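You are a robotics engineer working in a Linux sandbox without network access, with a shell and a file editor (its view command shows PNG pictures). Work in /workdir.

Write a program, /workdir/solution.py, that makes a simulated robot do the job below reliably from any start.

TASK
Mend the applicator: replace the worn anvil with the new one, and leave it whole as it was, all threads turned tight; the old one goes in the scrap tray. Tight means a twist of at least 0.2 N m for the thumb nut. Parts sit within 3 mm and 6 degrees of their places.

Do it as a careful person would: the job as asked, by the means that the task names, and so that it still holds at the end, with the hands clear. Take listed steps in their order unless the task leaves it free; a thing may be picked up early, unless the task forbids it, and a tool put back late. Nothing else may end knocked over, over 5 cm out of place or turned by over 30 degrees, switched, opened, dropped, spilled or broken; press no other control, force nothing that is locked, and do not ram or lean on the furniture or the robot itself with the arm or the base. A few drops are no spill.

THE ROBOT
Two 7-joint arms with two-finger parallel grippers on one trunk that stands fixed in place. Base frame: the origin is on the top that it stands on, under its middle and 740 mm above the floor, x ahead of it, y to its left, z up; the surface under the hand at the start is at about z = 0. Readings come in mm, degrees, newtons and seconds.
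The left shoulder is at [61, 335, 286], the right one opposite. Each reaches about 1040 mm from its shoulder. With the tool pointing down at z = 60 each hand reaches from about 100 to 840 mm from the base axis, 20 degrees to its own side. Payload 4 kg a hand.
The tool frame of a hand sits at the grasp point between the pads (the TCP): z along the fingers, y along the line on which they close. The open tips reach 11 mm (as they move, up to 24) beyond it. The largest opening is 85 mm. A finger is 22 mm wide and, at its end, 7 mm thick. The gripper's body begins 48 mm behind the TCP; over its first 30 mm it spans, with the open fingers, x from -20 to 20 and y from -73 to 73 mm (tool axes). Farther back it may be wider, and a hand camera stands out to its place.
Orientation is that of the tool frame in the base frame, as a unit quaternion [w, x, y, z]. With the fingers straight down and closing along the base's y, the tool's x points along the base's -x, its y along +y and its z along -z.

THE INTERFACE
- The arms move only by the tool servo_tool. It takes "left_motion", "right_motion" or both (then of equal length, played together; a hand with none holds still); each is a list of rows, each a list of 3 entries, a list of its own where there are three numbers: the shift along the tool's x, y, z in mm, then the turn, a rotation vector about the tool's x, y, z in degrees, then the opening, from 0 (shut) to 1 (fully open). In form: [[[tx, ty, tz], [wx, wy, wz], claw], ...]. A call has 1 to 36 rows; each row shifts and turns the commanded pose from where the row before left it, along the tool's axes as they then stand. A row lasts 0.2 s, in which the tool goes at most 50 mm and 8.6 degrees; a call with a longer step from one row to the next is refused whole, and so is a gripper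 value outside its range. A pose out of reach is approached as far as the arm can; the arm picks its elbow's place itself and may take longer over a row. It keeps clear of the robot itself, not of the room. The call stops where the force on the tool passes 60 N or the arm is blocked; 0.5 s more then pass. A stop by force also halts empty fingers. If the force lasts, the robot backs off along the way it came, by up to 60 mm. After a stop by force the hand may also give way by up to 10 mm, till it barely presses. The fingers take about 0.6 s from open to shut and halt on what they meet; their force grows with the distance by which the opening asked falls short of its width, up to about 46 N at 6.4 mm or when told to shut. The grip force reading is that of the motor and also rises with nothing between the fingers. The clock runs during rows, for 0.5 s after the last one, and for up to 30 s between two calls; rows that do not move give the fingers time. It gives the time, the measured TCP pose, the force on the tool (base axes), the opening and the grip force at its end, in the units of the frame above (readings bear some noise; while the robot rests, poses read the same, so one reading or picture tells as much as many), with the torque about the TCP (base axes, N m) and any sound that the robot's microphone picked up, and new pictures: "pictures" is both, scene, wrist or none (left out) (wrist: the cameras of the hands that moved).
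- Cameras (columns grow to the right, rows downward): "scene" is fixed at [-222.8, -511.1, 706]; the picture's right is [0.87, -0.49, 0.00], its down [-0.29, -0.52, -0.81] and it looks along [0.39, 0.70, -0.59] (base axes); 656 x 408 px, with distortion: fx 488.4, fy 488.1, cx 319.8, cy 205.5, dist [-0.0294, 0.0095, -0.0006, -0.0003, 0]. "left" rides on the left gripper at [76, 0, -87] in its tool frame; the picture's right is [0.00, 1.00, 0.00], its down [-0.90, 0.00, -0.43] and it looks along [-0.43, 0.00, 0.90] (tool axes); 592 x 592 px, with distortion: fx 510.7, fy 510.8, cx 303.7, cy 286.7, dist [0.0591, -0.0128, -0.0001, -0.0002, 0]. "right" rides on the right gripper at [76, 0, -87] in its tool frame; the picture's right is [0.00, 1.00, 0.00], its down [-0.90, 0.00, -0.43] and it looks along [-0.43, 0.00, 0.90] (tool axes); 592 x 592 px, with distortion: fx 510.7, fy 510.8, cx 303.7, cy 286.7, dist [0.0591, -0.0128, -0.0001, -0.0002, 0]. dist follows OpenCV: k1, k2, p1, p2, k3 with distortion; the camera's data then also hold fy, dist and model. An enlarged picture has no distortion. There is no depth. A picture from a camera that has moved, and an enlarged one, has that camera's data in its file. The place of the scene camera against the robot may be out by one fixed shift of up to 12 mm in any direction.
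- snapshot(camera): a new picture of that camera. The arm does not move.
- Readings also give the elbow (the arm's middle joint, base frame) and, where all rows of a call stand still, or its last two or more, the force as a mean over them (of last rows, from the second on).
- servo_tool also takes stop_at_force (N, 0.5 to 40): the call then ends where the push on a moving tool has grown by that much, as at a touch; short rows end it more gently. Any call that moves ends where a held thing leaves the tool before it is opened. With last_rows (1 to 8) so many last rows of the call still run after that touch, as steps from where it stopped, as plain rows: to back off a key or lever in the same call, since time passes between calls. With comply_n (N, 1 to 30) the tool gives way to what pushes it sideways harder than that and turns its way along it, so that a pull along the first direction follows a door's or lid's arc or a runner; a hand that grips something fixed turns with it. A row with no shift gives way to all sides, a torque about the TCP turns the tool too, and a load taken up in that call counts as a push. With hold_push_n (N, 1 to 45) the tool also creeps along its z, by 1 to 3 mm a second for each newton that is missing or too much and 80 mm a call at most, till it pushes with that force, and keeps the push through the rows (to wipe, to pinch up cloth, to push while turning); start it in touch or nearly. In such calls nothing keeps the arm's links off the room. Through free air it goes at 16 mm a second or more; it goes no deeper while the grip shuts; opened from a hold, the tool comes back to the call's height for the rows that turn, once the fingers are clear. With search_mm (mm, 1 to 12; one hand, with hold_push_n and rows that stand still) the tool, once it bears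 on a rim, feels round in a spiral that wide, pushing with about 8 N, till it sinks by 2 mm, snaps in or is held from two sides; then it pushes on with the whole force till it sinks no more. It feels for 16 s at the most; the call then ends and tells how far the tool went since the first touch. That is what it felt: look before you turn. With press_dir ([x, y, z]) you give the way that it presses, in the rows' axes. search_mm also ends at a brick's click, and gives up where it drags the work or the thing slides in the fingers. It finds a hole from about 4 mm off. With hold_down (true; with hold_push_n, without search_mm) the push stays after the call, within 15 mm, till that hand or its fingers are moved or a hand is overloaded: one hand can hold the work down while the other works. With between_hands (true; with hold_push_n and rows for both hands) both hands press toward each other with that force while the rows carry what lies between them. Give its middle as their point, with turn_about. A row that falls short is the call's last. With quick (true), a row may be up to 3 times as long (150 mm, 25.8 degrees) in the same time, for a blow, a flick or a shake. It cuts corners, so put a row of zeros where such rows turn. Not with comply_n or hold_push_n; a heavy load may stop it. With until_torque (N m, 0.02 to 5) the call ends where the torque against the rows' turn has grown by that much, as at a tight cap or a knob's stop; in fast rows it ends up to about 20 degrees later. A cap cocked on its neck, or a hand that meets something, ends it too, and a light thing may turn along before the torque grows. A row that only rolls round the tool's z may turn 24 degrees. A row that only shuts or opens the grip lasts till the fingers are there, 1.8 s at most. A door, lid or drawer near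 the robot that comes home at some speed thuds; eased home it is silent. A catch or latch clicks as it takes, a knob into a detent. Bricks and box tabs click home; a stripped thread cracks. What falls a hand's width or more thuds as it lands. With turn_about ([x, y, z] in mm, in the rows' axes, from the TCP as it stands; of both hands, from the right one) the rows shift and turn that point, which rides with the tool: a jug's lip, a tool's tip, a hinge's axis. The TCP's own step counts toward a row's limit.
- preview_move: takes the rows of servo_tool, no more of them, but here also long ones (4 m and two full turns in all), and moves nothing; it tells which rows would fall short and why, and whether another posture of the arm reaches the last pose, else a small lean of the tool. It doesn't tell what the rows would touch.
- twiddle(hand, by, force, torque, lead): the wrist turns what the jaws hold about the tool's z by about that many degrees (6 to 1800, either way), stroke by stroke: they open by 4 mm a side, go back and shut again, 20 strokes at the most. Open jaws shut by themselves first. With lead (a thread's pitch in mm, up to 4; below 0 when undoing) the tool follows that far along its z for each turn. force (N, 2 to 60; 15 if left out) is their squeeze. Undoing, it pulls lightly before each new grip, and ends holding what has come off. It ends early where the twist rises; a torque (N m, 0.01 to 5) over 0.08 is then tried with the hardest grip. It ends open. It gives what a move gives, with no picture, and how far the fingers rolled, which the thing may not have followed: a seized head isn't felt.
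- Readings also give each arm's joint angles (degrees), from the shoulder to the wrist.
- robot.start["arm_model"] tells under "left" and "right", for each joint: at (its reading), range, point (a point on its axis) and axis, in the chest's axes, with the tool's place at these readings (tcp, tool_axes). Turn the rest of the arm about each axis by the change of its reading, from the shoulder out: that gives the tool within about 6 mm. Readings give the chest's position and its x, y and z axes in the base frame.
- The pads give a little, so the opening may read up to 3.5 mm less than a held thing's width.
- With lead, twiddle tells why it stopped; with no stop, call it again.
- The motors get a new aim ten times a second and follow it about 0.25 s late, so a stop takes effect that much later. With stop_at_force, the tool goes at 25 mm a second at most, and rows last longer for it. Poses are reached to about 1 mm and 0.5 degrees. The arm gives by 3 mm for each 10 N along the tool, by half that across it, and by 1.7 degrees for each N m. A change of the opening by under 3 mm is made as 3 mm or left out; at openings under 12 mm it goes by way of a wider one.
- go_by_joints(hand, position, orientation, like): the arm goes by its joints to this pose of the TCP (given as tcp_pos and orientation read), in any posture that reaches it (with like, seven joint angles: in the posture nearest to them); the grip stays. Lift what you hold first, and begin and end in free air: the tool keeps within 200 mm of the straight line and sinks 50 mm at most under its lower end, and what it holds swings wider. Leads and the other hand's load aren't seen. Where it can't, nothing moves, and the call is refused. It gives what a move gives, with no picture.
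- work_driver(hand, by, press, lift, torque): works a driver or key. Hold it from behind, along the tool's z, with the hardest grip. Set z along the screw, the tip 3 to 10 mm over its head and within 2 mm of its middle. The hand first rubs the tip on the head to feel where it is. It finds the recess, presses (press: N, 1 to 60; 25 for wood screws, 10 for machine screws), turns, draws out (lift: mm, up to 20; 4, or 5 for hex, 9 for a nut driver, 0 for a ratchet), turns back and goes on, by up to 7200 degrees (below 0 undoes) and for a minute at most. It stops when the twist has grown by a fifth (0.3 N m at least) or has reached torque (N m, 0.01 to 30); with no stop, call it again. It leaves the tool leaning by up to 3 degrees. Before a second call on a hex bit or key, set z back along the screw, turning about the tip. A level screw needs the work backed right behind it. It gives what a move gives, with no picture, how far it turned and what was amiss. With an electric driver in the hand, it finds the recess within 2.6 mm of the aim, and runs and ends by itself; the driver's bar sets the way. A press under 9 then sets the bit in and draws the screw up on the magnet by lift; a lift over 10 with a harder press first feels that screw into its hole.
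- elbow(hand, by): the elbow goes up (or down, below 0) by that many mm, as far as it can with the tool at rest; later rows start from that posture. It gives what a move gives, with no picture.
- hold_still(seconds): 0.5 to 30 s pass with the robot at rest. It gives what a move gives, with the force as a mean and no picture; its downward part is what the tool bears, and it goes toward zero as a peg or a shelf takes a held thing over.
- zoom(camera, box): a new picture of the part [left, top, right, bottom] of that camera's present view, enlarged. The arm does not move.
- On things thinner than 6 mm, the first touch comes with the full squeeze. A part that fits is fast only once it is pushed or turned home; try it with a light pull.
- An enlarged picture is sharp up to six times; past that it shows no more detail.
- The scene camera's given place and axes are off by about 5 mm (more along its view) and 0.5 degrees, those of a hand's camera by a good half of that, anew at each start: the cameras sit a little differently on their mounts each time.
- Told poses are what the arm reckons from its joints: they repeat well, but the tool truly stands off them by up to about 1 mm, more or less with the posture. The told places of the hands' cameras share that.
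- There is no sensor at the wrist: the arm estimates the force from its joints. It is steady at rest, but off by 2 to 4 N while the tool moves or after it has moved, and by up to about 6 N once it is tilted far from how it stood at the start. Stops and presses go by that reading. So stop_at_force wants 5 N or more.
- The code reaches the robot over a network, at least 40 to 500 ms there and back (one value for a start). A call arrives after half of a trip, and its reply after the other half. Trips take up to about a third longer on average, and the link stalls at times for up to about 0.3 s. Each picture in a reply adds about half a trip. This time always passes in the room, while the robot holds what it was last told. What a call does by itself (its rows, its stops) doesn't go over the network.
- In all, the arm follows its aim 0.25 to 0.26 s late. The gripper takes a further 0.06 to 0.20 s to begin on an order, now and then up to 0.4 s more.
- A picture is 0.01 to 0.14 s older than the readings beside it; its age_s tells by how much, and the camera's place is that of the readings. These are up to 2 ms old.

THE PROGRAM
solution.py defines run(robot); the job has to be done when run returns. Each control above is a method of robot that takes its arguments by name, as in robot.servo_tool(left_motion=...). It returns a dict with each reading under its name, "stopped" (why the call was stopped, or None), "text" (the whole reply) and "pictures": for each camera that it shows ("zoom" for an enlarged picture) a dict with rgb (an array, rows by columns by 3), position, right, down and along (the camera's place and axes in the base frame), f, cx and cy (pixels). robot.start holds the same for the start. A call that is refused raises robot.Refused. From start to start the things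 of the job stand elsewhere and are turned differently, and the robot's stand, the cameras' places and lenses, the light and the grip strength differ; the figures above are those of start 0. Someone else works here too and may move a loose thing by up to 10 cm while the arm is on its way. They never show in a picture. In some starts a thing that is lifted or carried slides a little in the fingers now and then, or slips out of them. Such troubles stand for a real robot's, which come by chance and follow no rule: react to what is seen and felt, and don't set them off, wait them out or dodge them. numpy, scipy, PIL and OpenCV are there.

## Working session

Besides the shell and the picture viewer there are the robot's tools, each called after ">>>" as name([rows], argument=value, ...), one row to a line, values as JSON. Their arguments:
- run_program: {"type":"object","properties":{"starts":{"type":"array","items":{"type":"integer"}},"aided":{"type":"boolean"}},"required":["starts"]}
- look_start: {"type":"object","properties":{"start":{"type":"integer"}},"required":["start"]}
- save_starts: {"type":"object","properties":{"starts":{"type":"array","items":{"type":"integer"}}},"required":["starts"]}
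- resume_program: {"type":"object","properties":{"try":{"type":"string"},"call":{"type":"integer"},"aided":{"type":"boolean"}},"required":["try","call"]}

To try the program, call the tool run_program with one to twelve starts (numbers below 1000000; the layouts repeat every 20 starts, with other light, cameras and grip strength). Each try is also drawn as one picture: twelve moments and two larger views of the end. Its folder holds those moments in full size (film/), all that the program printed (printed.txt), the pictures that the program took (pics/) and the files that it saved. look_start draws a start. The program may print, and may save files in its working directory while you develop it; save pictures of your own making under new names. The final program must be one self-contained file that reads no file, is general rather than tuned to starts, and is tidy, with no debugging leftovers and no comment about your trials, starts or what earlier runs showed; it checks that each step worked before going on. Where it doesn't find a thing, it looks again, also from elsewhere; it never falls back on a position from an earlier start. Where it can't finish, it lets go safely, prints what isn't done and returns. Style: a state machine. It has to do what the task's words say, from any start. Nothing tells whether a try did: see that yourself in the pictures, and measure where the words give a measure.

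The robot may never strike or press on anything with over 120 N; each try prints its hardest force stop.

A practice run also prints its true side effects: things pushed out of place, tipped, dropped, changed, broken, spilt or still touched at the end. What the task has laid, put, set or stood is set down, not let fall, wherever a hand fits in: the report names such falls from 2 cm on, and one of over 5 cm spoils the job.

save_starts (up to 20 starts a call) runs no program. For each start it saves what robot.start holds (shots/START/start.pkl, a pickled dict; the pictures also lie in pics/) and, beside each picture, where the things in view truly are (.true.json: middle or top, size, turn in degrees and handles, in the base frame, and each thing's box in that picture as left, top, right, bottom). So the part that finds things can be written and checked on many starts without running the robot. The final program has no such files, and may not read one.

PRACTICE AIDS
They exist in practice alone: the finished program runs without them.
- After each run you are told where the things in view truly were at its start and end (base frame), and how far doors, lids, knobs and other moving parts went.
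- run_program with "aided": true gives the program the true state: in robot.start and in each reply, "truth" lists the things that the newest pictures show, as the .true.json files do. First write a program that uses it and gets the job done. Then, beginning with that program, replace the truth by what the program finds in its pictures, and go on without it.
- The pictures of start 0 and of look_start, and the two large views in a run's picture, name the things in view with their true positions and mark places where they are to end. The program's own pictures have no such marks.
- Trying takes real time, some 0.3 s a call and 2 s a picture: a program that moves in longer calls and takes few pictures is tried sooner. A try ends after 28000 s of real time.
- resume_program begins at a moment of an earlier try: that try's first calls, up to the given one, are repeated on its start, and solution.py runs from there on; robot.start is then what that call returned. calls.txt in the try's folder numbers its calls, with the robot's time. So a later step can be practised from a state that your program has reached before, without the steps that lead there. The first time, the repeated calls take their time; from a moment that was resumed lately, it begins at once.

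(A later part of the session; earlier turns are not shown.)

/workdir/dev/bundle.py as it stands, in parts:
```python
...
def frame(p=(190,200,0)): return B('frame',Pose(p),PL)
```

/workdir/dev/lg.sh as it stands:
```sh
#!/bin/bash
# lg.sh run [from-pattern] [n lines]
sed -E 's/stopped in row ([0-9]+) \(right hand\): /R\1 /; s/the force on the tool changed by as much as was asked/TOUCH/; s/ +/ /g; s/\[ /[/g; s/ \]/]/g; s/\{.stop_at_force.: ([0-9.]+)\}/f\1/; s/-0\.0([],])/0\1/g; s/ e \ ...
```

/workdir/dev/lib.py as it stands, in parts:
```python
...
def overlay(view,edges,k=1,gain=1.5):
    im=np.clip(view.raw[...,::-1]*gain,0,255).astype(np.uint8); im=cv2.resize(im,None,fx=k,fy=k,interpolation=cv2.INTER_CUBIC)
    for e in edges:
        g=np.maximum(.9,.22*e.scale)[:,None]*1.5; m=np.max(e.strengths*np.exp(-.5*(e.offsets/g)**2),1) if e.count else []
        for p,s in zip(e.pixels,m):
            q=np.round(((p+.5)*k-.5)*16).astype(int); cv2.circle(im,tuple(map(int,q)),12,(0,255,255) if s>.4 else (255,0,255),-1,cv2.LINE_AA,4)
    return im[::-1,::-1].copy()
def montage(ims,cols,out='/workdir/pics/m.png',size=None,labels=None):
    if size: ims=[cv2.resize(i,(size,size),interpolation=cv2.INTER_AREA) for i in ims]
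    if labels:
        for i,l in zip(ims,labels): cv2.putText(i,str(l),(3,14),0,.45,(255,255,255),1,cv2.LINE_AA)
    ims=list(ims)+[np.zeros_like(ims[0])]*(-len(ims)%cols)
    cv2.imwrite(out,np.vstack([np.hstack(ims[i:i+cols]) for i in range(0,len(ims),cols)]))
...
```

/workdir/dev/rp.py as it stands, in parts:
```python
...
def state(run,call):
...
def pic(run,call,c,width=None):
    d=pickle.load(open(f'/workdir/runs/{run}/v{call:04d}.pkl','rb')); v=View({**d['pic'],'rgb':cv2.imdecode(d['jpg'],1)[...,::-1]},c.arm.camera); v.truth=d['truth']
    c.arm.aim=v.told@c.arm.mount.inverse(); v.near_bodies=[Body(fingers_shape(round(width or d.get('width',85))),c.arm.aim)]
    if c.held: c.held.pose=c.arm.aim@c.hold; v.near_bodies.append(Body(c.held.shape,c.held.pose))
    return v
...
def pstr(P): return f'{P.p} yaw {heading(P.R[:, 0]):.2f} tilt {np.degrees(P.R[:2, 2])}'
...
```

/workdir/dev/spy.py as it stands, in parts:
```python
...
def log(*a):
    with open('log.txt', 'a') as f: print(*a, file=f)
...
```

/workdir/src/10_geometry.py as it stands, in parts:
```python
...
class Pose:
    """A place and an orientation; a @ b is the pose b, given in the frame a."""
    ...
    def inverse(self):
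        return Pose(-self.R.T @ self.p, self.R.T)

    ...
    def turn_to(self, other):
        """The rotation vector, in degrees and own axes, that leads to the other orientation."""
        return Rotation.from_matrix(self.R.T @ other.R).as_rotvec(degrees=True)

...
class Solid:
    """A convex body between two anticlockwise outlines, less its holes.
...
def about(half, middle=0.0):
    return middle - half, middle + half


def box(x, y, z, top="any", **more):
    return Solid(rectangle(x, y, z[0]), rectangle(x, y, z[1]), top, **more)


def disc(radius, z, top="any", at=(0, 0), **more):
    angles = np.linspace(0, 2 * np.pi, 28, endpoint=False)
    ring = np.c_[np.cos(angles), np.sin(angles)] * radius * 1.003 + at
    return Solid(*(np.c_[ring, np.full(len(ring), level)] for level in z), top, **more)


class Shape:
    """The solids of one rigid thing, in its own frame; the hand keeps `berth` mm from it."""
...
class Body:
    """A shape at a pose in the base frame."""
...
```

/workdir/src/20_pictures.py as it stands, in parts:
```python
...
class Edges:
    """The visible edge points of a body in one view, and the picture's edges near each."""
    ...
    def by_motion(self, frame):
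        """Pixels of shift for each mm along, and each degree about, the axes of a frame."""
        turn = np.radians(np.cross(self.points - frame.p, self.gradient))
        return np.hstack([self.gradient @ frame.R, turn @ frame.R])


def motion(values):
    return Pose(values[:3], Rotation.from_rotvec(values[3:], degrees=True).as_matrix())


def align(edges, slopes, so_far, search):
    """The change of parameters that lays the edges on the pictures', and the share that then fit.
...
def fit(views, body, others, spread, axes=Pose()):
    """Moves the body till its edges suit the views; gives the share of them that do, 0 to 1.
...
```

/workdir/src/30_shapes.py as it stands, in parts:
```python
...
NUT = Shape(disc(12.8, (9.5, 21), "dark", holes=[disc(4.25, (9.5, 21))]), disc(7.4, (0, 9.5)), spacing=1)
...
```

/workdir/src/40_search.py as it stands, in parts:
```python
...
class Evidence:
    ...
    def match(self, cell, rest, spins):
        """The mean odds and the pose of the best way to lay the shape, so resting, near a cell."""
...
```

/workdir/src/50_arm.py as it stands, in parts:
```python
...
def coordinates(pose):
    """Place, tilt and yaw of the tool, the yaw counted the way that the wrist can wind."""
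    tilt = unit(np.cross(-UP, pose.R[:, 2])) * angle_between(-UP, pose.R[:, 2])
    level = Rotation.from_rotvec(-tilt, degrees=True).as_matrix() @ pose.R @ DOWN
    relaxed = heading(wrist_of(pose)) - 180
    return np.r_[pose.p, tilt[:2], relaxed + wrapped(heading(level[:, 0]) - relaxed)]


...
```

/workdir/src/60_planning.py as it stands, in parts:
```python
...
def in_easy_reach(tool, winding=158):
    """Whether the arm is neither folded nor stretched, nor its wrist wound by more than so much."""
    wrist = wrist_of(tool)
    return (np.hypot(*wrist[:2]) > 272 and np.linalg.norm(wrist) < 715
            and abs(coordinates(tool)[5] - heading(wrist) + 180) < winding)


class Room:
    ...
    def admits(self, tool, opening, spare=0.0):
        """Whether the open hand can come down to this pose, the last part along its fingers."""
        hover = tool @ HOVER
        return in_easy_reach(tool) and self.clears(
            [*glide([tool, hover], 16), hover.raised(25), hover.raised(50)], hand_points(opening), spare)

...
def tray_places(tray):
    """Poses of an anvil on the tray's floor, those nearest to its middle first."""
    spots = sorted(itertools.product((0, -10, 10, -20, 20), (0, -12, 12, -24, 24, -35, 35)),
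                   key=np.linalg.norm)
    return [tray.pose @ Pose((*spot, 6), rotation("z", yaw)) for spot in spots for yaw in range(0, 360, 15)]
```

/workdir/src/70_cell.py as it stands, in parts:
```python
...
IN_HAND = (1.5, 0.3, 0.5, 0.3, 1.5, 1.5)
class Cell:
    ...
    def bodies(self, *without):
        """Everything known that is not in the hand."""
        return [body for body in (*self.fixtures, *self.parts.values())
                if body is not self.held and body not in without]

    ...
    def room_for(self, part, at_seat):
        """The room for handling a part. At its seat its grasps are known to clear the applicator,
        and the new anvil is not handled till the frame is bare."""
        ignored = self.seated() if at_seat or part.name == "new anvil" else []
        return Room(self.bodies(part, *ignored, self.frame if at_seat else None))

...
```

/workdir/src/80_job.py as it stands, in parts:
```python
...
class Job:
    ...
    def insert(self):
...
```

View /workdir/pics/m.png

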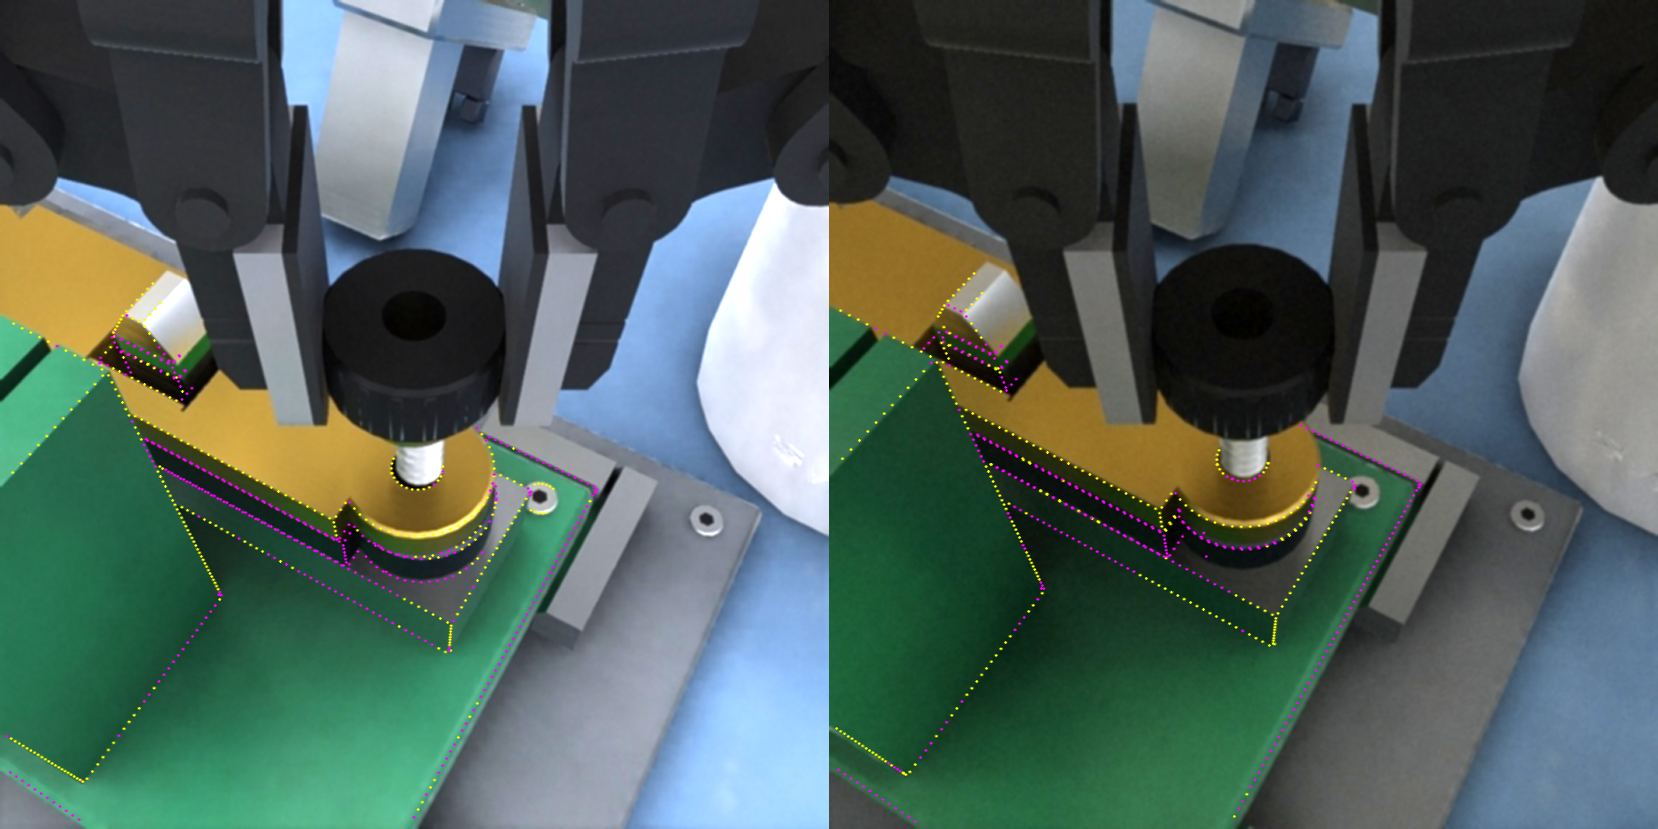

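```bash
cd /workdir && grep -E "#(1[2-6][0-9]) t" runs/015_start44/log.txt | awk 'NR%3==0' | sed -E 's/F \[.*j \[/j [/; s/ +/ /g' | cut -c1-150; cd dev; export OMP_NUM_THREADS=1; cat > p3.py <<'EOF'
import sys; sys.path.insert(0,'/workdir/dev')
from rp import *
c=state('015_start48',213); part=c.held; print(c.d['state'],coordinates(c.arm.aim),c.arm.opening,pstr(c.tray.pose),pstr(c.hold))
for b in c.bodies(): print('   ',getattr(b,'name',''),pstr(b.pose))
room=c.room_for(part,False); g=c.hold.inverse()
P=tray_places(c.tray); print(sum(in_easy_reach(p@g,125) for p in P),sum(in_easy_reach(p@g,125) and room.admits(p@g,30) for p in P), sum(in_easy_reach(p@g,125) and room.admits(p@part.grasp,30) for p in P))
EOF
python p3.py; cd ..; for r in runs/015_*; do awk -v r=$r '/^== /{st=$2} /fit .* moved/ && (st=="set_down"||st=="insert"||st=="lift") && $2!="?" {s=$0; gsub(/[][,]/," ",s); split(s,a," "); m=0; for(i=6;i<=8;i++) if (a[i]>1.2||a[i]<-1.2) m=1; if(m) print r, st, $0}' $r/log.txt | cut -c1-130; done
```

```text
 #122 t229 servo12 [ 168.5 252.8 91.4 0.1 -0. -222.3] j [ 75 50 -9 70 8 60 -127] e [150 -20 556] 
 #125 t238 servo12 [ 168.7 253.6 91.5 0.3 -0. -102.2] j [ 62 56 -38 70 34 65 -24] e [229 -30 527] 
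 #128 t248 servo12 [ 168.5 252.8 92.1 -0.1 -0.2 -222.5] j [ 75 50 -10 70 9 60 -128] e [151 -20 556] 
 #131 t257 servo12 [ 168.5 253.7 93.7 0.1 -0.3 -101.9] j [ 62 56 -39 69 35 66 -23] e [230 -29 526] 
 #134 t267 servo12 [ 167.8 252.7 93.5 0.1 0.1 -222.3] j [ 74 50 -10 70 9 60 -128] e [153 -22 557] 
 #137 t277 servo12 [ 168.5 254. 94.5 0.1 -0.2 -102.3] j [ 62 56 -39 69 34 66 -24] e [230 -30 527] 
 #140 t286 servo12 [ 167.2 252.9 95. -0. -0.4 -221.9] j [ 75 50 -10 70 9 61 -128] e [150 -22 558] 
 #143 t296 servo12 [ 168.5 253.4 95.7 0.1 -0.2 -102. ] j [ 62 55 -38 69 34 66 -23] e [229 -30 528] 
 #146 t305 servo12 [ 168.1 253.5 96.2 0.2 -0.2 -222.3] j [ 74 50 -11 70 9 61 -128] e [153 -23 558] 
 #149 t315 servo12 [ 168.4 253.7 96.6 0.2 -0.1 -102.3] j [ 62 56 -39 69 35 67 -24] e [230 -30 527] 
 #152 t322 servo2 {'stop_at_force': 10} [ 168.1 252.8 101.2 0.1 -0.3 -102.5] j [ 62 55 -39 69 34 67 -24] e [229 -32 530] 
 #158 t331 servo26 [ 182.6 361.3 52.7 -1.3 2.1 -150.1] j [ 75 73 -18 27 16 82 -54] e [167 58 409] 
 #162 t335 servo4 [ 183.4 363.8 74.1 -1.6 2.1 -150.2] j [ 76 74 -18 22 15 88 -53] e [161 61 405] 
recover [169.05 200.59  92.63   0.2    0.55   0.07] 0 [ 167.75 -117.34   -0.93] yaw 0.13 tilt [-0.   -0.07] [-1.   -0.11 44.89] yaw 179.71 tilt [0.41 0.22]
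     [0. 0. 0.] yaw 0.00 tilt [0. 0.]
     [320.02 119.19  -0.  ] yaw -3.99 tilt [0. 0.]
     [190.92 200.2   -0.09] yaw 0.10 tilt [ 0.19 -0.09]
     [190.13 200.06   0.29] yaw 0.01 tilt [-0.01  0.02]
     [ 167.75 -117.34   -0.93] yaw 0.13 tilt [-0.   -0.07]
    far nut [192.34 361.25   0.17] yaw -0.24 tilt [0. 0.]
    keeper [167.12  12.51   0.09] yaw -105.29 tilt [-0.01  0.  ]
    near nut [ 71.75 107.98   0.26] yaw 0.02 tilt [0. 0.]
    ram [282.68  48.71   3.75] yaw -0.37 tilt [-30.38   0.17]
    guide [ 12.16 191.76   0.36] yaw 0.02 tilt [-0.   -0.01]
    new anvil [ 87.33 180.52   0.18] yaw 13.22 tilt [-0.01  0.01]
31 0 0
runs/015_start41 lift     fit GUIDE sup 0.65 moved [-1.96, -0.39, 0.19] [-0.02, 2.2, 0.2] -> [168.  198.8  79.1] yaw -0.56 tilt [ 
runs/015_start41 insert     fit GUIDE sup 0.67 moved [-1.85, -0.02, 0.04] [0.01, 2.01, 0.03] -> [168.3 198.4  79.4] yaw 0.02 tilt 
runs/015_start41 lift     fit NUT sup 0.81 moved [-1.43, -0.4, 0.34] [-0.06, 2.19, 0.22] -> [72.5 96.8 44.7] yaw 0.49 tilt [-2.1 -
runs/015_start42 set_down     fit RAM sup 0.63 moved [-0.56, 0.29, 1.3] [0.1, 0.19, 0.01] -> [335.1 103.5  22. ] yaw -74.56 tilt [
runs/015_start42 lift     fit GUIDE sup 0.67 moved [-1.79, -0.0, 0.2] [-0.01, 1.83, -0.12] -> [167.2 196.6  79.5] yaw 0.20 tilt [-
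runs/015_start42 set_down     fit GUIDE sup 0.67 moved [-0.04, 0.05, 2.18] [0.01, -2.98, 0.01] -> [240.7 372.5  17.8] yaw -74.89 t
runs/015_start42 insert     fit KEEPER sup 0.56 moved [0.13, 0.25, 1.45] [0.08, -2.62, 0.33] -> [168.2 198.9  76.2] yaw -0.24 tilt
runs/015_start42 lift     fit GUIDE sup 0.78 moved [-1.8, 0.1, 0.21] [-0.08, 1.71, 0.14] -> [239.3 372.4  45.6] yaw -74.82 tilt [-
runs/015_start44 lift     fit NUT sup 0.73 moved [-1.63, 0.22, -0.01] [0.02, 2.42, 0.02] -> [168.1 251.3  77.1] yaw 48.07 tilt [-0
runs/015_start47 set_down     fit WORN_ANVIL sup 0.45 moved [2.21, -0.02, 1.75] [-0.11, -0.62, 0.7] -> [  66.9 -171.8   53.9] yaw 
runs/015_start48 lift     fit NUT sup 0.73 moved [-1.25, -0.01, 0.08] [-0.0, 2.19, 0.06] -> [167.8 252.9  78.6] yaw 48.05 tilt [-0
runs/015_start52 lift     fit NUT sup 0.70 moved [-1.22, 0.09, 0.56] [-0.01, -0.34, 0.1] -> [170.9 145.2  79.6] yaw 119.91 tilt [-
runs/015_start52 lift     fit GUIDE sup 0.71 moved [-1.99, 0.32, -0.23] [0.0, 1.93, 0.37] -> [169.5 197.4  79.5] yaw -0.25 tilt [ 
runs/015_start57 lift     fit NUT sup 0.69 moved [-1.37, 0.11, 0.98] [-0.03, 2.63, 0.08] -> [119.2  95.   78.3] yaw 119.87 tilt [ 
runs/015_start57 lift     fit GUIDE sup 0.68 moved [-1.84, 0.36, 0.4] [0.01, 1.9, 0.21] -> [118.9 147.8  79.2] yaw -0.24 tilt [ 0.
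```

```bash
cd /workdir/dev && export OMP_NUM_THREADS=1 && grep -B1 -E "fit (GUIDE|KEEPER)" ../runs/015_start42/log.txt | grep -v "^--" | paste - - | sed -E 's/ +/ /g; s/zoom \[[^]]*\]//' | cut -c1-150 | grep "#" ; cat > n3.py <<'EOF'
import sys; sys.path.insert(0,'/workdir/dev')
from rp import *
ims=[]
for a in sys.argv[1:]:
    run,n=a.split(':'); n=int(n)
    c=state(run,n+1); part=c.held; c.hold=part.grasp.inverse(); v=pic(run,n,c); v.near_bodies.pop()
    for sp in ((.7,.2,.4,.1,.1,.7),IN_HAND):
        b=Body(part.shape,part.pose); s=fit([v],b,c.bodies(),sp,c.arm.aim); print(a,round(s,2),pstr(b.pose))
        ims.append(overlay(v,[Edges(v,b,c.bodies(),1.5)],k=1.35,gain=1.5))
montage(ims,2)
EOF
```

```text
 #179 	 fit GUIDE sup 0.67 moved [-1.79, -0.0, 0.2] [-0.01, 1.83, -0.12] -> [167.2 196.6 79.5] yaw 0.20 tilt [-0. -1.6]
 #186 	 fit GUIDE sup 0.67 moved [-0.04, 0.05, 2.18] [0.01, -2.98, 0.01] -> [240.7 372.5 17.8] yaw -74.89 tilt [2.8 0.6]
 #190 	 fit GUIDE sup 0.77 moved [1.45, 1.25, 0.04] [0.0, -0.01, 0.05] -> [241.5 373.2 0. ] yaw -74.95 tilt [-0. -0.]
 #200 	 fit KEEPER sup 0.58 moved [-0.18, 0.36, -0.52] [0.01, 0.29, 0.35] -> [167.5 199.2 79.4] yaw -0.22 tilt [ 0.4 -0.1]
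 #204 	 fit KEEPER sup 0.76 moved [0.04, -0.01, -0.03] [0.02, 0.02, -0.01] -> [-11.1 203.5 19.2] yaw -0.20 tilt [-0.1 0. ]
 #208 	 fit KEEPER sup 0.78 moved [0.19, -0.25, -0.02] [0.01, 0.0, -0.24] -> [-11.8 203.8 -0. ] yaw -0.24 tilt [ 0. -0.]
 #256 	 fit KEEPER sup 0.76 moved [0.0, 0.06, 0.03] [0.01, 0.0, 0.01] -> [-11.8 203.8 0. ] yaw -0.23 tilt [ 0. -0.]
 #261 	 fit KEEPER sup 0.78 moved [-0.36, -0.37, -0.08] [-0.01, -0.18, -0.45] -> [-12.1 203.4 45.3] yaw -0.15 tilt [-0.2 0.3]
 #265 	 fit KEEPER sup 0.56 moved [0.13, 0.25, 1.45] [0.08, -2.62, 0.33] -> [168.2 198.9 76.2] yaw -0.24 tilt [0.4 2.7]
 #267 	 fit KEEPER sup 0.61 moved [-0.43, -0.12, 1.06] [0.01, -0.8, -0.14] -> [167.4 197.9 75.5] yaw 0.79 tilt [0.3 1. ]
 #269 	 fit KEEPER sup 0.62 moved [-0.09, -0.0, 0.28] [-0.0, -0.2, -0.01] -> [167.4 198.2 75.7] yaw 0.30 tilt [0.4 0.4]
 #278 	 fit GUIDE sup 0.78 moved [-0.41, 0.11, 0.24] [0.0, -0.01, -0.01] -> [241. 373.4 0.3] yaw -74.96 tilt [-0. -0.]
 #283 	 fit GUIDE sup 0.78 moved [-1.8, 0.1, 0.21] [-0.08, 1.71, 0.14] -> [239.3 372.4 45.6] yaw -74.82 tilt [-1.4 -0.4]
 #287 	 fit GUIDE sup 0.68 moved [0.04, -0.01, -0.21] [-0.06, 0.16, -0.01] -> [166.6 199.5 78.6] yaw -0.03 tilt [ 0.2 -0.1]
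 #289 	 fit GUIDE sup 0.68 moved [0.07, -0.01, -0.1] [-0.06, -0.01, -0.0] -> [167.4 198.4 76.5] yaw 0.45 tilt [0.1 0. ]
 #291 	 fit GUIDE sup 0.68 moved [-0.0, 0.0, 0.0] [-0.04, 0.0, 0.01] -> [167.3 198.3 75.8] yaw 0.46 tilt [0.1 0. ]
 #295 	 fit GUIDE sup 0.69 moved [-0.21, -0.06, -0.71] [-0.01, 1.15, -0.05] -> [167.8 198.4 76.2] yaw 0.16 tilt [ 0.4 -0.9]
 #297 	 fit GUIDE sup 0.67 moved [0.12, 0.0, -0.22] [-0.01, 0.07, -0.01] -> [167.6 198.6 75.8] yaw 0.20 tilt [0.1 0. ]
 #301 	 fit GUIDE sup 0.69 moved [-0.12, -0.03, -0.7] [-0.03, 1.17, -0.01] -> [167.8 198.6 75.1] yaw 0.16 tilt [ 0.4 -0.6]
 #303 	 fit GUIDE sup 0.68 moved [0.1, 0.0, -0.21] [-0.02, 0.1, -0.01] -> [167.2 199.2 77.1] yaw 0.51 tilt [ 0.5 -0.1]
 #305 	 fit GUIDE sup 0.68 moved [0.03, -0.01, -0.05] [-0.02, 0.0, 0.0] -> [167.4 199.3 75.4] yaw 0.52 tilt [-0.2 -0.2]
 #310 	 fit GUIDE sup 0.68 moved [-0.1, -0.02, -0.67] [-0.0, 1.07, -0.02] -> [167.8 198.5 76.1] yaw 0.51 tilt [-0.1 -0.4]
 #312 	 fit GUIDE sup 0.67 moved [0.06, 0.0, -0.16] [-0.01, 0.08, -0.01] -> [167.6 197.7 76. ] yaw -0.01 tilt [ 0.5 -0. ]
```

```bash
cd /workdir/dev && export OMP_NUM_THREADS=1 && rm -f ../pics/m.png && python n3.py 015_start42:179; cd ..; bash dev/lg.sh 015_start42 "== insert guide" 80 | awk '/== choose/{exit} {print}' | grep -v "zoom\|agree" | sed -E 's/ Tz.*//' | cut -c1-130; for r in 41 42 47 52; do echo $r $(grep -E "^== |stop_at_force': 12" runs/015_start$r/log.txt | awk '/^== /{st=$2; nm=$3} /stop_at/ && st=="insert"{printf "%s ", nm}'); done
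```

```text
015_start42:179 0.6 [167.22 198.49  79.72] yaw 0.16 tilt [-0.04  0.26]
015_start42:179 0.65 [167.24 196.61  79.43] yaw 0.19 tilt [-0.03 -1.53]
== insert guide -> seat (call 286, real 1592)
 TRUE [241.0, 374.0, 50.0] -75.0 0 mine [239.2 372.4 49.6]
 fit GUIDE sup 0.68 moved [0.04, -0.01, -0.21] [-0.06, 0.16, -0.01] -> [166.6 199.5 78.6] yaw -0.03 tilt [0.2 -0.1]
 fit ? sup 0.57 moved [-0.06, 0.37, 0.1] [0.0, 0.02, -0.02] -> [189.3 198.6 0.6] yaw 0.26 tilt [0.2 0.]
 #288 t477 servo2 [168. 160.4 103.2 -1.8 0.3 -89.4] F [-0.5 0.1 -1.]
 fit GUIDE sup 0.68 moved [0.07, -0.01, -0.1] [-0.06, -0.01, 0] -> [167.4 198.4 76.5] yaw 0.45 tilt [0.1 0.]
 fit ? sup 0.58 moved [0.14, -0.06, -0.01] [0.01, 0.02, 0.0] -> [189.4 198.6 0.6] yaw 0.26 tilt [0.3 0.]
 #290 t479 servo2 [167.9 160. 102.5 -1.8 0.3 -89.4] F [-0.2 0. -1.]
 fit GUIDE sup 0.68 moved [0, 0.0, 0.0] [-0.04, 0.0, 0.01] -> [167.3 198.3 75.8] yaw 0.46 tilt [0.1 0.]
 fit ? sup 0.58 moved [-0.03, 0, 0.07] [0.0, 0.01, -0.01] -> [189.4 198.6 0.7] yaw 0.25 tilt [0.3 0.]
 #292 t481 servo6 f12 [168. 161.2 98.2 -1.2 0.4 -89.7] F [1. 0.1 -1.5]
 #293 t482 servo5 f12 [168. 159.9 98.5 -1.7 0.6 -89.7] F [-0.2 -3.2 2.]
 #294 t483 servo2 [168.2 160.5 102.2 -2.1 0.6 -89.7] F [-0.3 0.5 -1.8]
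 fit GUIDE sup 0.69 moved [-0.21, -0.06, -0.71] [-0.01, 1.15, -0.05] -> [167.8 198.4 76.2] yaw 0.16 tilt [0.4 -0.9]
 fit ? sup 0.55 moved [0.19, 0.12, 0.13] [0.0, 0, 0.01] -> [189.6 198.7 0.8] yaw 0.26 tilt [0.3 0.]
 #296 t484 servo2 [168. 160.9 102.6 -3. 0.2 -89.7] F [-0.1 0.3 -1.7]
 fit GUIDE sup 0.67 moved [0.12, 0.0, -0.22] [-0.01, 0.07, -0.01] -> [167.6 198.6 75.8] yaw 0.20 tilt [0.1 0.]
 fit ? sup 0.57 moved [-0.1, -0.05, -0.32] [0.0, 0.0, 0] -> [189.5 198.6 0.5] yaw 0.25 tilt [0.3 0.]
 #298 t486 servo6 f12 [168.6 162.1 98.1 -2.4 0.2 -89.7] F [-0.3 -0.4 0.9]
 #299 t487 servo5 f12 [168.4 160.5 98.5 -2.9 0.5 -89.8] F [0.1 -1.8 0.9]
 #300 t488 servo2 [168.5 161.3 101.7 -3.6 0.7 -89.8] F [-0.2 0.5 -1.3]
 fit GUIDE sup 0.69 moved [-0.12, -0.03, -0.7] [-0.03, 1.17, -0.01] -> [167.8 198.6 75.1] yaw 0.16 tilt [0.4 -0.6]
 fit ? sup 0.58 moved [-0.07, 0.04, -0.03] [0.0, 0.0, -0.01] -> [189.4 198.7 0.5] yaw 0.24 tilt [0.3 0.]
 #302 t490 servo2 [168.1 162. 103.9 -4.2 0.8 -89.4] F [0.5 0.2 -2.2]
 fit GUIDE sup 0.68 moved [0.1, 0.0, -0.21] [-0.02, 0.1, -0.01] -> [167.2 199.2 77.1] yaw 0.51 tilt [0.5 -0.1]
 fit ? sup 0.58 moved [0.14, -0.09, 0.08] [0.0, -0.01, 0.03] -> [189.5 198.6 0.6] yaw 0.28 tilt [0.3 0.]
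 #304 t491 servo2 [167.9 161.8 102.1 -4.1 0.1 -89.4] F [-0.3 0.1 -1.9]
 fit GUIDE sup 0.68 moved [0.03, -0.01, -0.05] [-0.02, 0.0, 0.0] -> [167.4 199.3 75.4] yaw 0.52 tilt [-0.2 -0.2]
 fit ? sup 0.59 moved [0, 0.07, -0.06] [0.01, 0.0, -0.03] -> [189.5 198.7 0.5] yaw 0.25 tilt [0.3 0.]
 #306 t493 servo2 [168.2 162.8 102.9 -4.5 0.8 -89.9] F [0. -0.8 -1.5]
 #307 t494 servo6 f12 [168.4 163.3 98.1 -3.9 0.6 -89.9] F [0.7 -1.2 1.]
 #308 t496 servo5 f12 [168.3 162.9 98.2 -4.1 0.9 -89.9] F [0.2 -0.6 -0.5]
 #309 t496 servo2 [168.2 161.6 102.5 -4.9 0.1 -89.4] F [-0.5 0.1 -0.8]
 fit GUIDE sup 0.68 moved [-0.1, -0.02, -0.67] [0, 1.07, -0.02] -> [167.8 198.5 76.1] yaw 0.51 tilt [-0.1 -0.4]
 fit ? sup 0.58 moved [-0.03, -0.09, 0.2] [0.0, 0, 0.0] -> [189.5 198.6 0.7] yaw 0.25 tilt [0.3 0.]
 #311 t498 servo2 [168. 160.7 102.5 -5.4 0.9 -89.9] F [0. 0.6 -1.6]
 fit GUIDE sup 0.67 moved [0.06, 0.0, -0.16] [-0.01, 0.08, -0.01] -> [167.6 197.7 76.] yaw -0.01 tilt [0.5 -0.]
 fit ? sup 0.58 moved [-0.01, 0.24, -0.17] [0.0, -0.01, -0.01] -> [189.5 198.8 0.5] yaw 0.24 tilt [0.3 0.]
 #313 t500 servo6 f12 [168.5 160.4 76.4 -4.7 0.5 -89.6] F [-2.1 -3.9 3.2]
== release guide -> seat (call 313, real 1680)
 TRUE [168.0, 201.0, 80.0] 0.0 2 mine [167.6 197.7 80.]
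 #314 t502 servo1 [168.3 159.4 76.2 -4.8 0.6 -89.6] F [-0.4 -1.4 0.6]
 #315 t503 servo4 [168.6 165.6 119.8 -5.3 0.1 -89.6] F [-1. 0.3 -0.1]
 fit ? sup 0.51 moved [0.21, -0.12, 0.02] [0, -0.01, -0.04] -> [189.7 198.7 0.6] yaw 0.20 tilt [0.2 0.]
 fit GUIDE sup 0.59 moved [0.05, 1.23, -0.13] [0.16, 0, 0.12] -> [168. 199.1 50.5] yaw 0.32 tilt [0.2 -0.2]
41 new keeper guide guide guide guide guide guide guide far
42 new keeper guide guide guide guide guide guide guide far
47 new
52 new keeper guide guide guide guide guide guide guide far far far
```

View /workdir/pics/m.png

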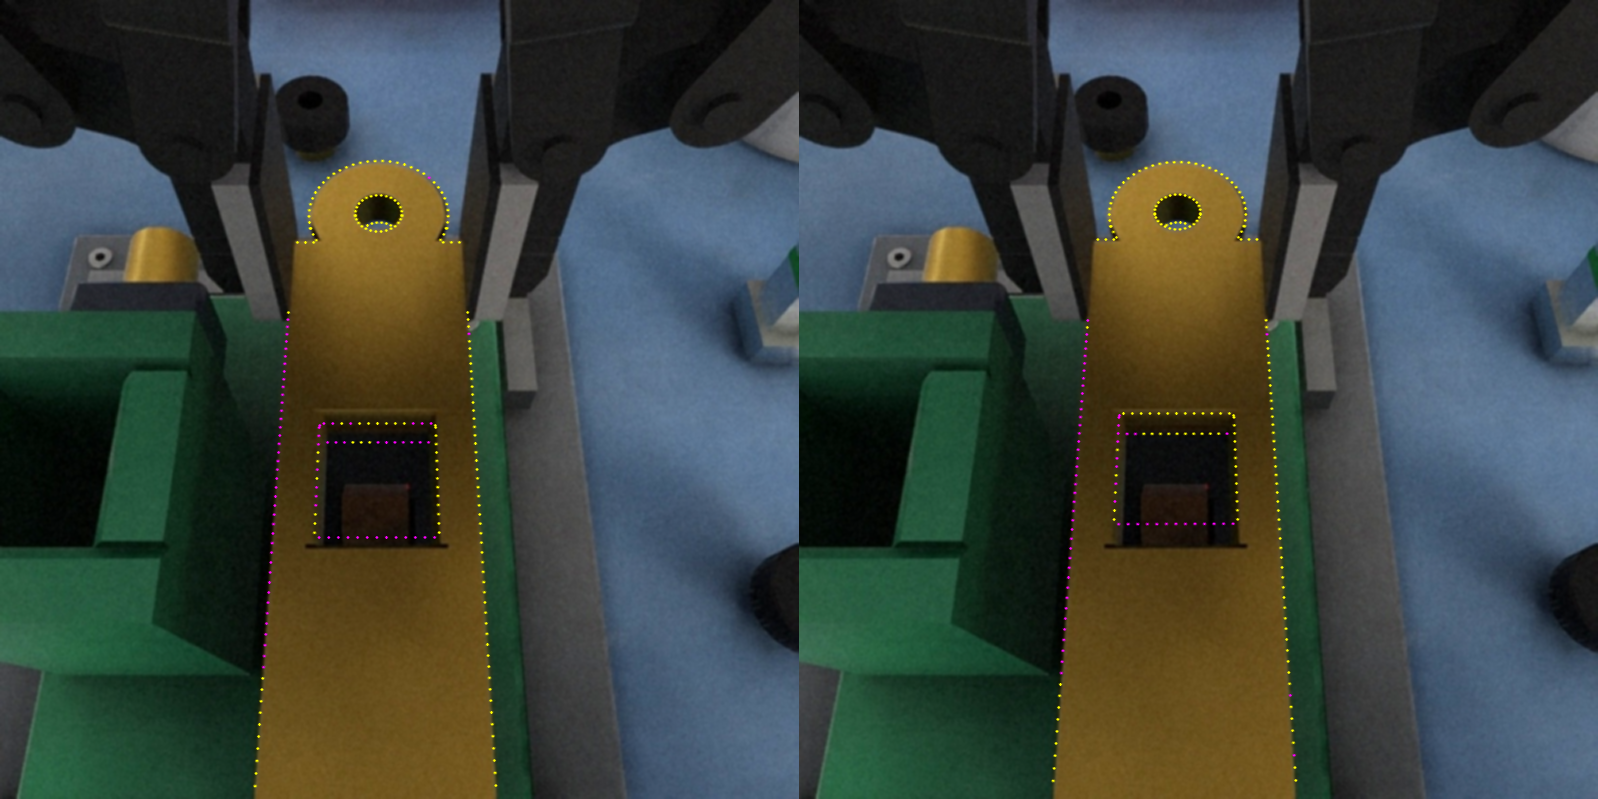

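```bash
cd /workdir/dev && export OMP_NUM_THREADS=1 && cat > d2.py <<'EOF'
import sys,re; sys.path.insert(0,'/workdir/dev')
from rp import *
def dataset(shape,pattern='015_*',states=('lift','approach','release')):
    out=[]
    for d in sorted(glob.glob('/workdir/runs/'+pattern)):
        run=d.split('/')[-1]; st=None
        for l in open(d+'/log.txt'):
            if l.startswith('== '): st=l.split()[1]
            m=re.match(r'\s+#(\d+) zoom',l)
            if m: n=int(m[1])
            if l.strip().startswith('fit '+shape+' ') and st in states and float(l.split()[3])>.3:
                c=state(run,n+1); part=c.parts[c.d['part']]
                if st=='lift': c.hold=part.grasp.inverse()
                v=pic(run,n,c)
                if st=='lift': v.near_bodies.pop()
                out.append((v,part.pose,c.bodies(part),((.7,.2,.4,.1,.1,.7),c.arm.aim) if st=='lift' else ((1,1,.4,.05,.05,1),Pose()),st))
    return out
def tune(D,build,P,steps,rounds=2):
    poses=[d[1] for d in D]
    def score(P,keep=False):
        S=build(**P); t=[]
        for k,(v,_,others,(sp,ax),st) in enumerate(D):
            b=Body(S,poses[k]); frame=Pose(b.middle,ax.R); e=[Edges(v,b,others,2)]
            f,s=align(e,e[0].by_motion(frame)*sp,np.zeros(6),False); t.append(s)
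            if keep: poses[k]=frame@motion(f*sp)@frame.inverse()@b.pose
        return np.mean(t)
    for r in range(rounds):
        print('score',round(score(P,True),3))
        for k,step in steps.items():
            vals=P[k]+step*np.array([-2,-1,0,1,2])/(1+r); sc=[score({**P,k:x}) for x in vals]; P[k]=round(vals[np.argmax(sc)],2); print('  ',k,P[k],np.round(np.array(sc)-max(sc),3),flush=True)
    print('final',round(score(P,True),3),P); return poses
if __name__=='__main__':
    which=sys.argv[1]; D=dataset(which); D=D[::max(1,len(D)//18)]; print(len(D),[d[4][0] for d in D])
    if which in('GUIDE','KEEPER'):
        top,side,t,w=('brass','any',8,(9.6,11)) if which=='GUIDE' else ('dark','dark',10,(8.5,8.5))
        def build(t,wx,wy,hx,hy,er,hr,ey):
            z=(0,t); eyes=[disc(er,z,top,(0,y),side=side,holes=[disc(hr,z,at=(0,y))]) for y in(-ey,ey)]
            return Shape(box(about(hx),about(hy),z,top,side=side,holes=[box(about(wx),about(wy),z)]),*eyes)
        tune(D,build,dict(t=t,wx=w[0],wy=w[1],hx=16,hy=47,er=13.4,hr=4.5,ey=54),dict(wy=.5,wx=.3,hx=.15,hy=.2,er=.2,hr=.15,t=.2))
    if which=='NUT':
        def build(r,z0,z1,cr,ch,hr,br,bh,kr):
            hole=[disc(hr,(z0,z1))]; ring=lambda r,z:disc(r,(z,z+1)).low
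            return Shape(Solid(ring(r,z1-ch),ring(r-cr,z1),'dark',holes=hole),disc(r,(z0,z1-ch),'dark',holes=hole),disc(kr,(0,z0),'brass'),spacing=1)
        tune(D,build,dict(r=12.8,z0=9.5,z1=21,cr=1.1,ch=1.1,hr=4.25,br=0,bh=0,kr=7.4),dict(cr=.4,ch=.4,z1=.3,z0=.3,r=.1,hr=.15,kr=.4))
EOF
(python d2.py GUIDE > /tmp/g.txt 2>&1; python d2.py KEEPER >> /tmp/g.txt 2>&1) & python d2.py NUT > /tmp/n.txt 2>&1; wait; cat /tmp/g.txt /tmp/n.txt
```

```text
numpy/_core/fromnumeric.py:3860: RuntimeWarning: Mean of empty slice.
  return _methods._mean(a, axis=axis, dtype=dtype,
numpy/_core/_methods.py:144: RuntimeWarning: invalid value encountered in scalar divide
  ret = ret.dtype.type(ret / rcount)
27 ['a', 'l', 'r', 'a', 'l', 'r', 'a', 'l', 'r', 'a', 'l', 'r', 'a', 'l', 'r', 'a', 'l', 'r', 'a', 'l', 'r', 'a', 'l', 'r', 'a', 'l', 'r']
score nan
   wy 10.0 [nan nan nan nan nan]
   wx 9.0 [nan nan nan nan nan]
   hx 15.7 [nan nan nan nan nan]
   hy 46.6 [nan nan nan nan nan]
   er 13.0 [nan nan nan nan nan]
   hr 4.2 [nan nan nan nan nan]
   t 7.6 [nan nan nan nan nan]
score nan
   wy 9.5 [nan nan nan nan nan]
   wx 8.7 [nan nan nan nan nan]
   hx 15.55 [nan nan nan nan nan]
   hy 46.4 [nan nan nan nan nan]
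   er 12.8 [nan nan nan nan nan]
   hr 4.05 [nan nan nan nan nan]
   t 7.4 [nan nan nan nan nan]
final nan {'t': np.float64(7.4), 'wx': np.float64(8.7), 'wy': np.float64(9.5), 'hx': np.float64(15.55), 'hy': np.float64(46.4), 'er': np.float64(12.8), 'hr': np.float64(4.05), 'ey': 54}
numpy/_core/fromnumeric.py:3860: RuntimeWarning: Mean of empty slice.
  return _methods._mean(a, axis=axis, dtype=dtype,
numpy/_core/_methods.py:144: RuntimeWarning: invalid value encountered in scalar divide
  ret = ret.dtype.type(ret / rcount)
27 ['a', 'l', 'r', 'a', 'l', 'r', 'a', 'l', 'r', 'a', 'l', 'r', 'a', 'l', 'r', 'a', 'l', 'r', 'a', 'l', 'r', 'a', 'l', 'r', 'a', 'l', 'r']
score nan
   wy 7.5 [nan nan nan nan nan]
   wx 7.9 [nan nan nan nan nan]
   hx 15.7 [nan nan nan nan nan]
   hy 46.6 [nan nan nan nan nan]
   er 13.0 [nan nan nan nan nan]
   hr 4.2 [nan nan nan nan nan]
   t 9.6 [nan nan nan nan nan]
score nan
   wy 7.0 [nan nan nan nan nan]
   wx 7.6 [nan nan nan nan nan]
   hx 15.55 [nan nan nan nan nan]
   hy 46.4 [nan nan nan nan nan]
   er 12.8 [nan nan nan nan nan]
   hr 4.05 [nan nan nan nan nan]
   t 9.4 [nan nan nan nan nan]
final nan {'t': np.float64(9.4), 'wx': np.float64(7.6), 'wy': np.float64(7.0), 'hx': np.float64(15.55), 'hy': np.float64(46.4), 'er': np.float64(12.8), 'hr': np.float64(4.05), 'ey': 54}
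numpy/_core/fromnumeric.py:3860: RuntimeWarning: Mean of empty slice.
  return _methods._mean(a, axis=axis, dtype=dtype,
numpy/_core/_methods.py:144: RuntimeWarning: invalid value encountered in scalar divide
  ret = ret.dtype.type(ret / rcount)
25 ['a', 'r', 'l', 'a', 'a', 'r', 'l', 'a', 'a', 'r', 'l', 'a', 'a', 'r', 'l', 'a', 'r', 'l', 'a', 'r', 'l', 'a', 'a', 'r', 'l']
score nan
   cr 0.3 [nan nan nan nan nan]
   ch 0.3 [nan nan nan nan nan]
   z1 20.4 [nan nan nan nan nan]
   z0 8.9 [nan nan nan nan nan]
   r 12.6 [nan nan nan nan nan]
   hr 3.95 [nan nan nan nan nan]
   kr 6.6 [nan nan nan nan nan]
score nan
   cr -0.1 [nan nan nan nan nan]
   ch -0.1 [nan nan nan nan nan]
   z1 20.1 [nan nan nan nan nan]
   z0 8.6 [nan nan nan nan nan]
   r 12.5 [nan nan nan nan nan]
   hr 3.8 [nan nan nan nan nan]
   kr 6.2 [nan nan nan nan nan]
final nan {'r': np.float64(12.5), 'z0': np.float64(8.6), 'z1': np.float64(20.1), 'cr': np.float64(-0.1), 'ch': np.float64(-0.1), 'hr': np.float64(3.8), 'br': 0, 'bh': 0, 'kr': np.float64(6.2)}
```

```bash
cd /workdir/dev && export OMP_NUM_THREADS=1 && python - <<'EOF'
s=open('d2.py').read()
s=s.replace("if l.startswith('== '): st=l.split()[1]","if l.startswith('== '): st=l.split()[1]; name=l.split(' ->')[0].split(' ',2)[2]")
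s=s.replace("part=c.parts[c.d['part']]","part=c.parts[name]\n                if (st=='lift')!=(c.held is part) or (st!='lift' and part.where=='seat' and shape!='NUT'): continue")
open('d2.py','w').write(s)
EOF
(python d2.py GUIDE > /tmp/g.txt 2>&1; python d2.py KEEPER >> /tmp/g.txt 2>&1) & python d2.py NUT > /tmp/n.txt 2>&1; wait; cat /tmp/g.txt /tmp/n.txt | sed 's/np.float64//g' | cut -c1-150
```

```text
18 ['l', 'r', 'a', 'l', 'l', 'r', 'a', 'l', 'l', 'r', 'l', 'r', 'l', 'r', 'a', 'l', 'l', 'r']
score 0.745
   wy 11.5 [-0.08 -0.06 -0.02  0.   -0.04]
   wx 9.9 [-0.04 -0.04 -0.    0.   -0.04]
   hx 16.0 [-0.09 -0.03  0.   -0.   -0.04]
   hy 47.2 [-0.01 -0.01 -0.    0.   -0.  ]
   er 13.0 [ 0.   -0.   -0.02 -0.04 -0.07]
   hr 4.5 [-0.02 -0.01  0.   -0.01 -0.03]
   t 8.2 [-0.01 -0.   -0.    0.   -0.01]
score 0.784
   wy 11.5 [-0.02 -0.    0.   -0.02 -0.04]
   wx 9.75 [-0.01  0.   -0.01 -0.03 -0.05]
   hx 16.0 [-0.02 -0.01  0.   -0.   -0.02]
   hy 47.1 [-0.  0. -0. -0. -0.]
   er 12.9 [-0.    0.   -0.   -0.01 -0.01]
   hr 4.5 [-0.01 -0.    0.   -0.   -0.01]
   t 8.2 [-0.01 -0.    0.   -0.   -0.  ]
final 0.798 {'t': (8.2), 'wx': (9.75), 'wy': (11.5), 'hx': (16.0), 'hy': (47.1), 'er': (12.9), 'hr': (4.5), 'ey': 54}
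18 ['l', 'r', 'a', 'l', 'l', 'r', 'a', 'l', 'l', 'r', 'l', 'r', 'l', 'r', 'a', 'l', 'l', 'r']
score 0.675
   wy 8.5 [-0.05 -0.02  0.   -0.02 -0.05]
   wx 7.9 [ 0.   -0.   -0.03 -0.04 -0.04]
   hx 16.0 [-0.09 -0.04  0.   -0.01 -0.04]
   hy 47.2 [-0.01 -0.01 -0.    0.   -0.  ]
   er 13.2 [-0.01  0.   -0.01 -0.03 -0.07]
   hr 4.5 [-0.01 -0.01  0.   -0.   -0.01]
   t 10.0 [-0.01 -0.    0.   -0.   -0.  ]
score 0.717
   wy 8.5 [-0.02 -0.    0.   -0.01 -0.02]
   wx 8.05 [-0.02 -0.01 -0.    0.   -0.01]
   hx 16.0 [-0.03 -0.01  0.   -0.   -0.01]
   hy 47.2 [-0. -0.  0. -0. -0.]
   er 13.3 [-0.01 -0.   -0.    0.   -0.01]
   hr 4.5 [-0. -0.  0. -0. -0.]
   t 9.8 [ 0. -0. -0. -0. -0.]
final 0.72 {'t': (9.8), 'wx': (8.05), 'wy': (8.5), 'hx': (16.0), 'hy': (47.2), 'er': (13.3), 'hr': (4.5), 'ey': 54}
25 ['a', 'r', 'l', 'a', 'a', 'r', 'l', 'a', 'a', 'r', 'l', 'a', 'a', 'r', 'l', 'a', 'r', 'l', 'a', 'r', 'l', 'a', 'a', 'r', 'l']
score 0.546
   cr 0.3 [ 0.   -0.03 -0.12 -0.15 -0.01]
   ch 0.7 [-0.06  0.   -0.02 -0.05 -0.06]
   z1 21.3 [-0.04 -0.02 -0.01  0.   -0.  ]
   z0 9.5 [-0.01 -0.    0.   -0.01 -0.02]
   r 12.8 [-0.02 -0.    0.   -0.01 -0.02]
   hr 4.25 [-0.04 -0.01  0.   -0.   -0.03]
   kr 6.6 [ 0.    0.   -0.   -0.01 -0.01]
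score 0.729
   cr 0.3 [-0.1  -0.04  0.   -0.04 -0.08]
   ch 0.7 [-0.07 -0.01  0.   -0.01 -0.02]
   z1 21.45 [-0.01 -0.01 -0.    0.   -0.  ]
   z0 9.5 [-0. -0.  0. -0. -0.]
   r 12.8 [-0.   -0.    0.   -0.   -0.01]
   hr 4.32 [-0.02 -0.01 -0.    0.   -0.  ]
   kr 6.2 [0. 0. 0. 0. 0.]
final 0.729 {'r': (12.8), 'z0': (9.5), 'z1': (21.45), 'cr': (0.3), 'ch': (0.7), 'hr': (4.32), 'br': 0, 'bh': 0, 'kr': (6.2)}
```

```bash
cd /workdir/dev && export OMP_NUM_THREADS=1 && cat > d3.py <<'EOF'
from d2 import *
D=[d for d in dataset('NUT',states=('lift',))]
def build(r,z0,z1,cr,ch,hr,kr=7.4,br=0):
    hole=[disc(hr,(z0-1,z1))]; ring=lambda r,z:disc(r,(z,z+1)).low
    S=[Solid(ring(r,z1-ch),ring(r-cr,z1),'dark',holes=hole),disc(r,(z0+br,z1-ch),'dark',holes=hole),disc(kr,(0,z0),'brass')]
    if br: S.append(Solid(ring(r-br,z0),ring(r,z0+br),'dark'))
    return Shape(*S,spacing=1)
for name,S in (('old',NUT),('a',build(12.8,9.5,21.45,.3,.7,4.3)),('b',build(12.8,9.5,21.5,1,1,4.3)),('c',build(12.8,9.2,21.5,1,1,4.3,br=1)),('d',build(12.8,9.5,21.5,.7,1,4.3))):
    R=[]
    for v,pose,others,(sp,ax),st in D:
        b=Body(S,pose); s=fit([v],b,others,IN_HAND,ax); R.append([s,*(ax.R.T@(b.pose.p-pose.p)),*(ax.R.T@pose.R@pose.turn_to(b.pose))[:2]])
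    print(name,len(R),np.mean(R,0),np.std(R,0))
EOF
python d3.py
```

```text
old 18 [ 0.72 -0.34 -0.01  0.57 -0.01  1.95] [0.05 0.58 0.19 0.34 0.04 1.01]
a 18 [ 0.76 -0.6  -0.02  0.71  0.01  0.83] [0.04 0.55 0.19 0.41 0.06 0.19]
b 18 [ 0.66 -0.71 -0.02 -0.1  -0.   -1.41] [0.03 0.56 0.2  0.37 0.05 0.29]
c 18 [ 0.65  0.01 -0.02 -0.71 -0.01 -0.81] [0.03 0.51 0.19 0.43 0.04 0.25]
d 18 [ 0.73 -0.64 -0.02  0.   -0.01 -0.92] [0.03 0.54 0.2  0.4  0.04 0.24]
```

```bash
cd /workdir/dev && export OMP_NUM_THREADS=1 && python - <<'EOF'
s=open('d3.py').read()
s=s.replace("for name,S in (","def taper(r0,r1,z0,z1):\n    ring=lambda r,z:disc(r,(z,z+1)).low\n    return Shape(Solid(ring(r0,z0),ring(r1,z1),'dark',holes=[disc(4.3,(z0,z1))]),disc(7.4,(0,z0),'brass'),spacing=1)\nfor name,S in (('t1',taper(12.8,12.4,9.5,21.4)),('t2',taper(12.9,12.2,9.5,21.4)),('t3',taper(12.8,12.5,9.8,21.3)),('e',build(12.8,9.5,21.5,.5,.85,4.3)),('f',build(12.8,9.7,21.4,.5,.85,4.3))) or (")
open('d3.py','w').write(s)
EOF
python d3.py
```

```text
t1 18 [ 0.77 -0.39 -0.01  0.34 -0.01  0.73] [0.05 0.54 0.18 0.36 0.04 0.21]
t2 18 [ 0.76 -0.62 -0.01  0.08 -0.01 -0.47] [0.05 0.53 0.18 0.36 0.04 0.19]
t3 18 [ 0.71 -0.18 -0.01  0.26 -0.    1.2 ] [0.04 0.58 0.18 0.36 0.04 0.66]
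e 18 [ 0.79 -0.67 -0.03  0.36  0.01 -0.2 ] [0.04 0.54 0.2  0.42 0.06 0.21]
f 18 [ 0.78 -0.44 -0.03  0.09  0.01  0.  ] [0.05 0.54 0.19 0.43 0.06 0.2 ]
```

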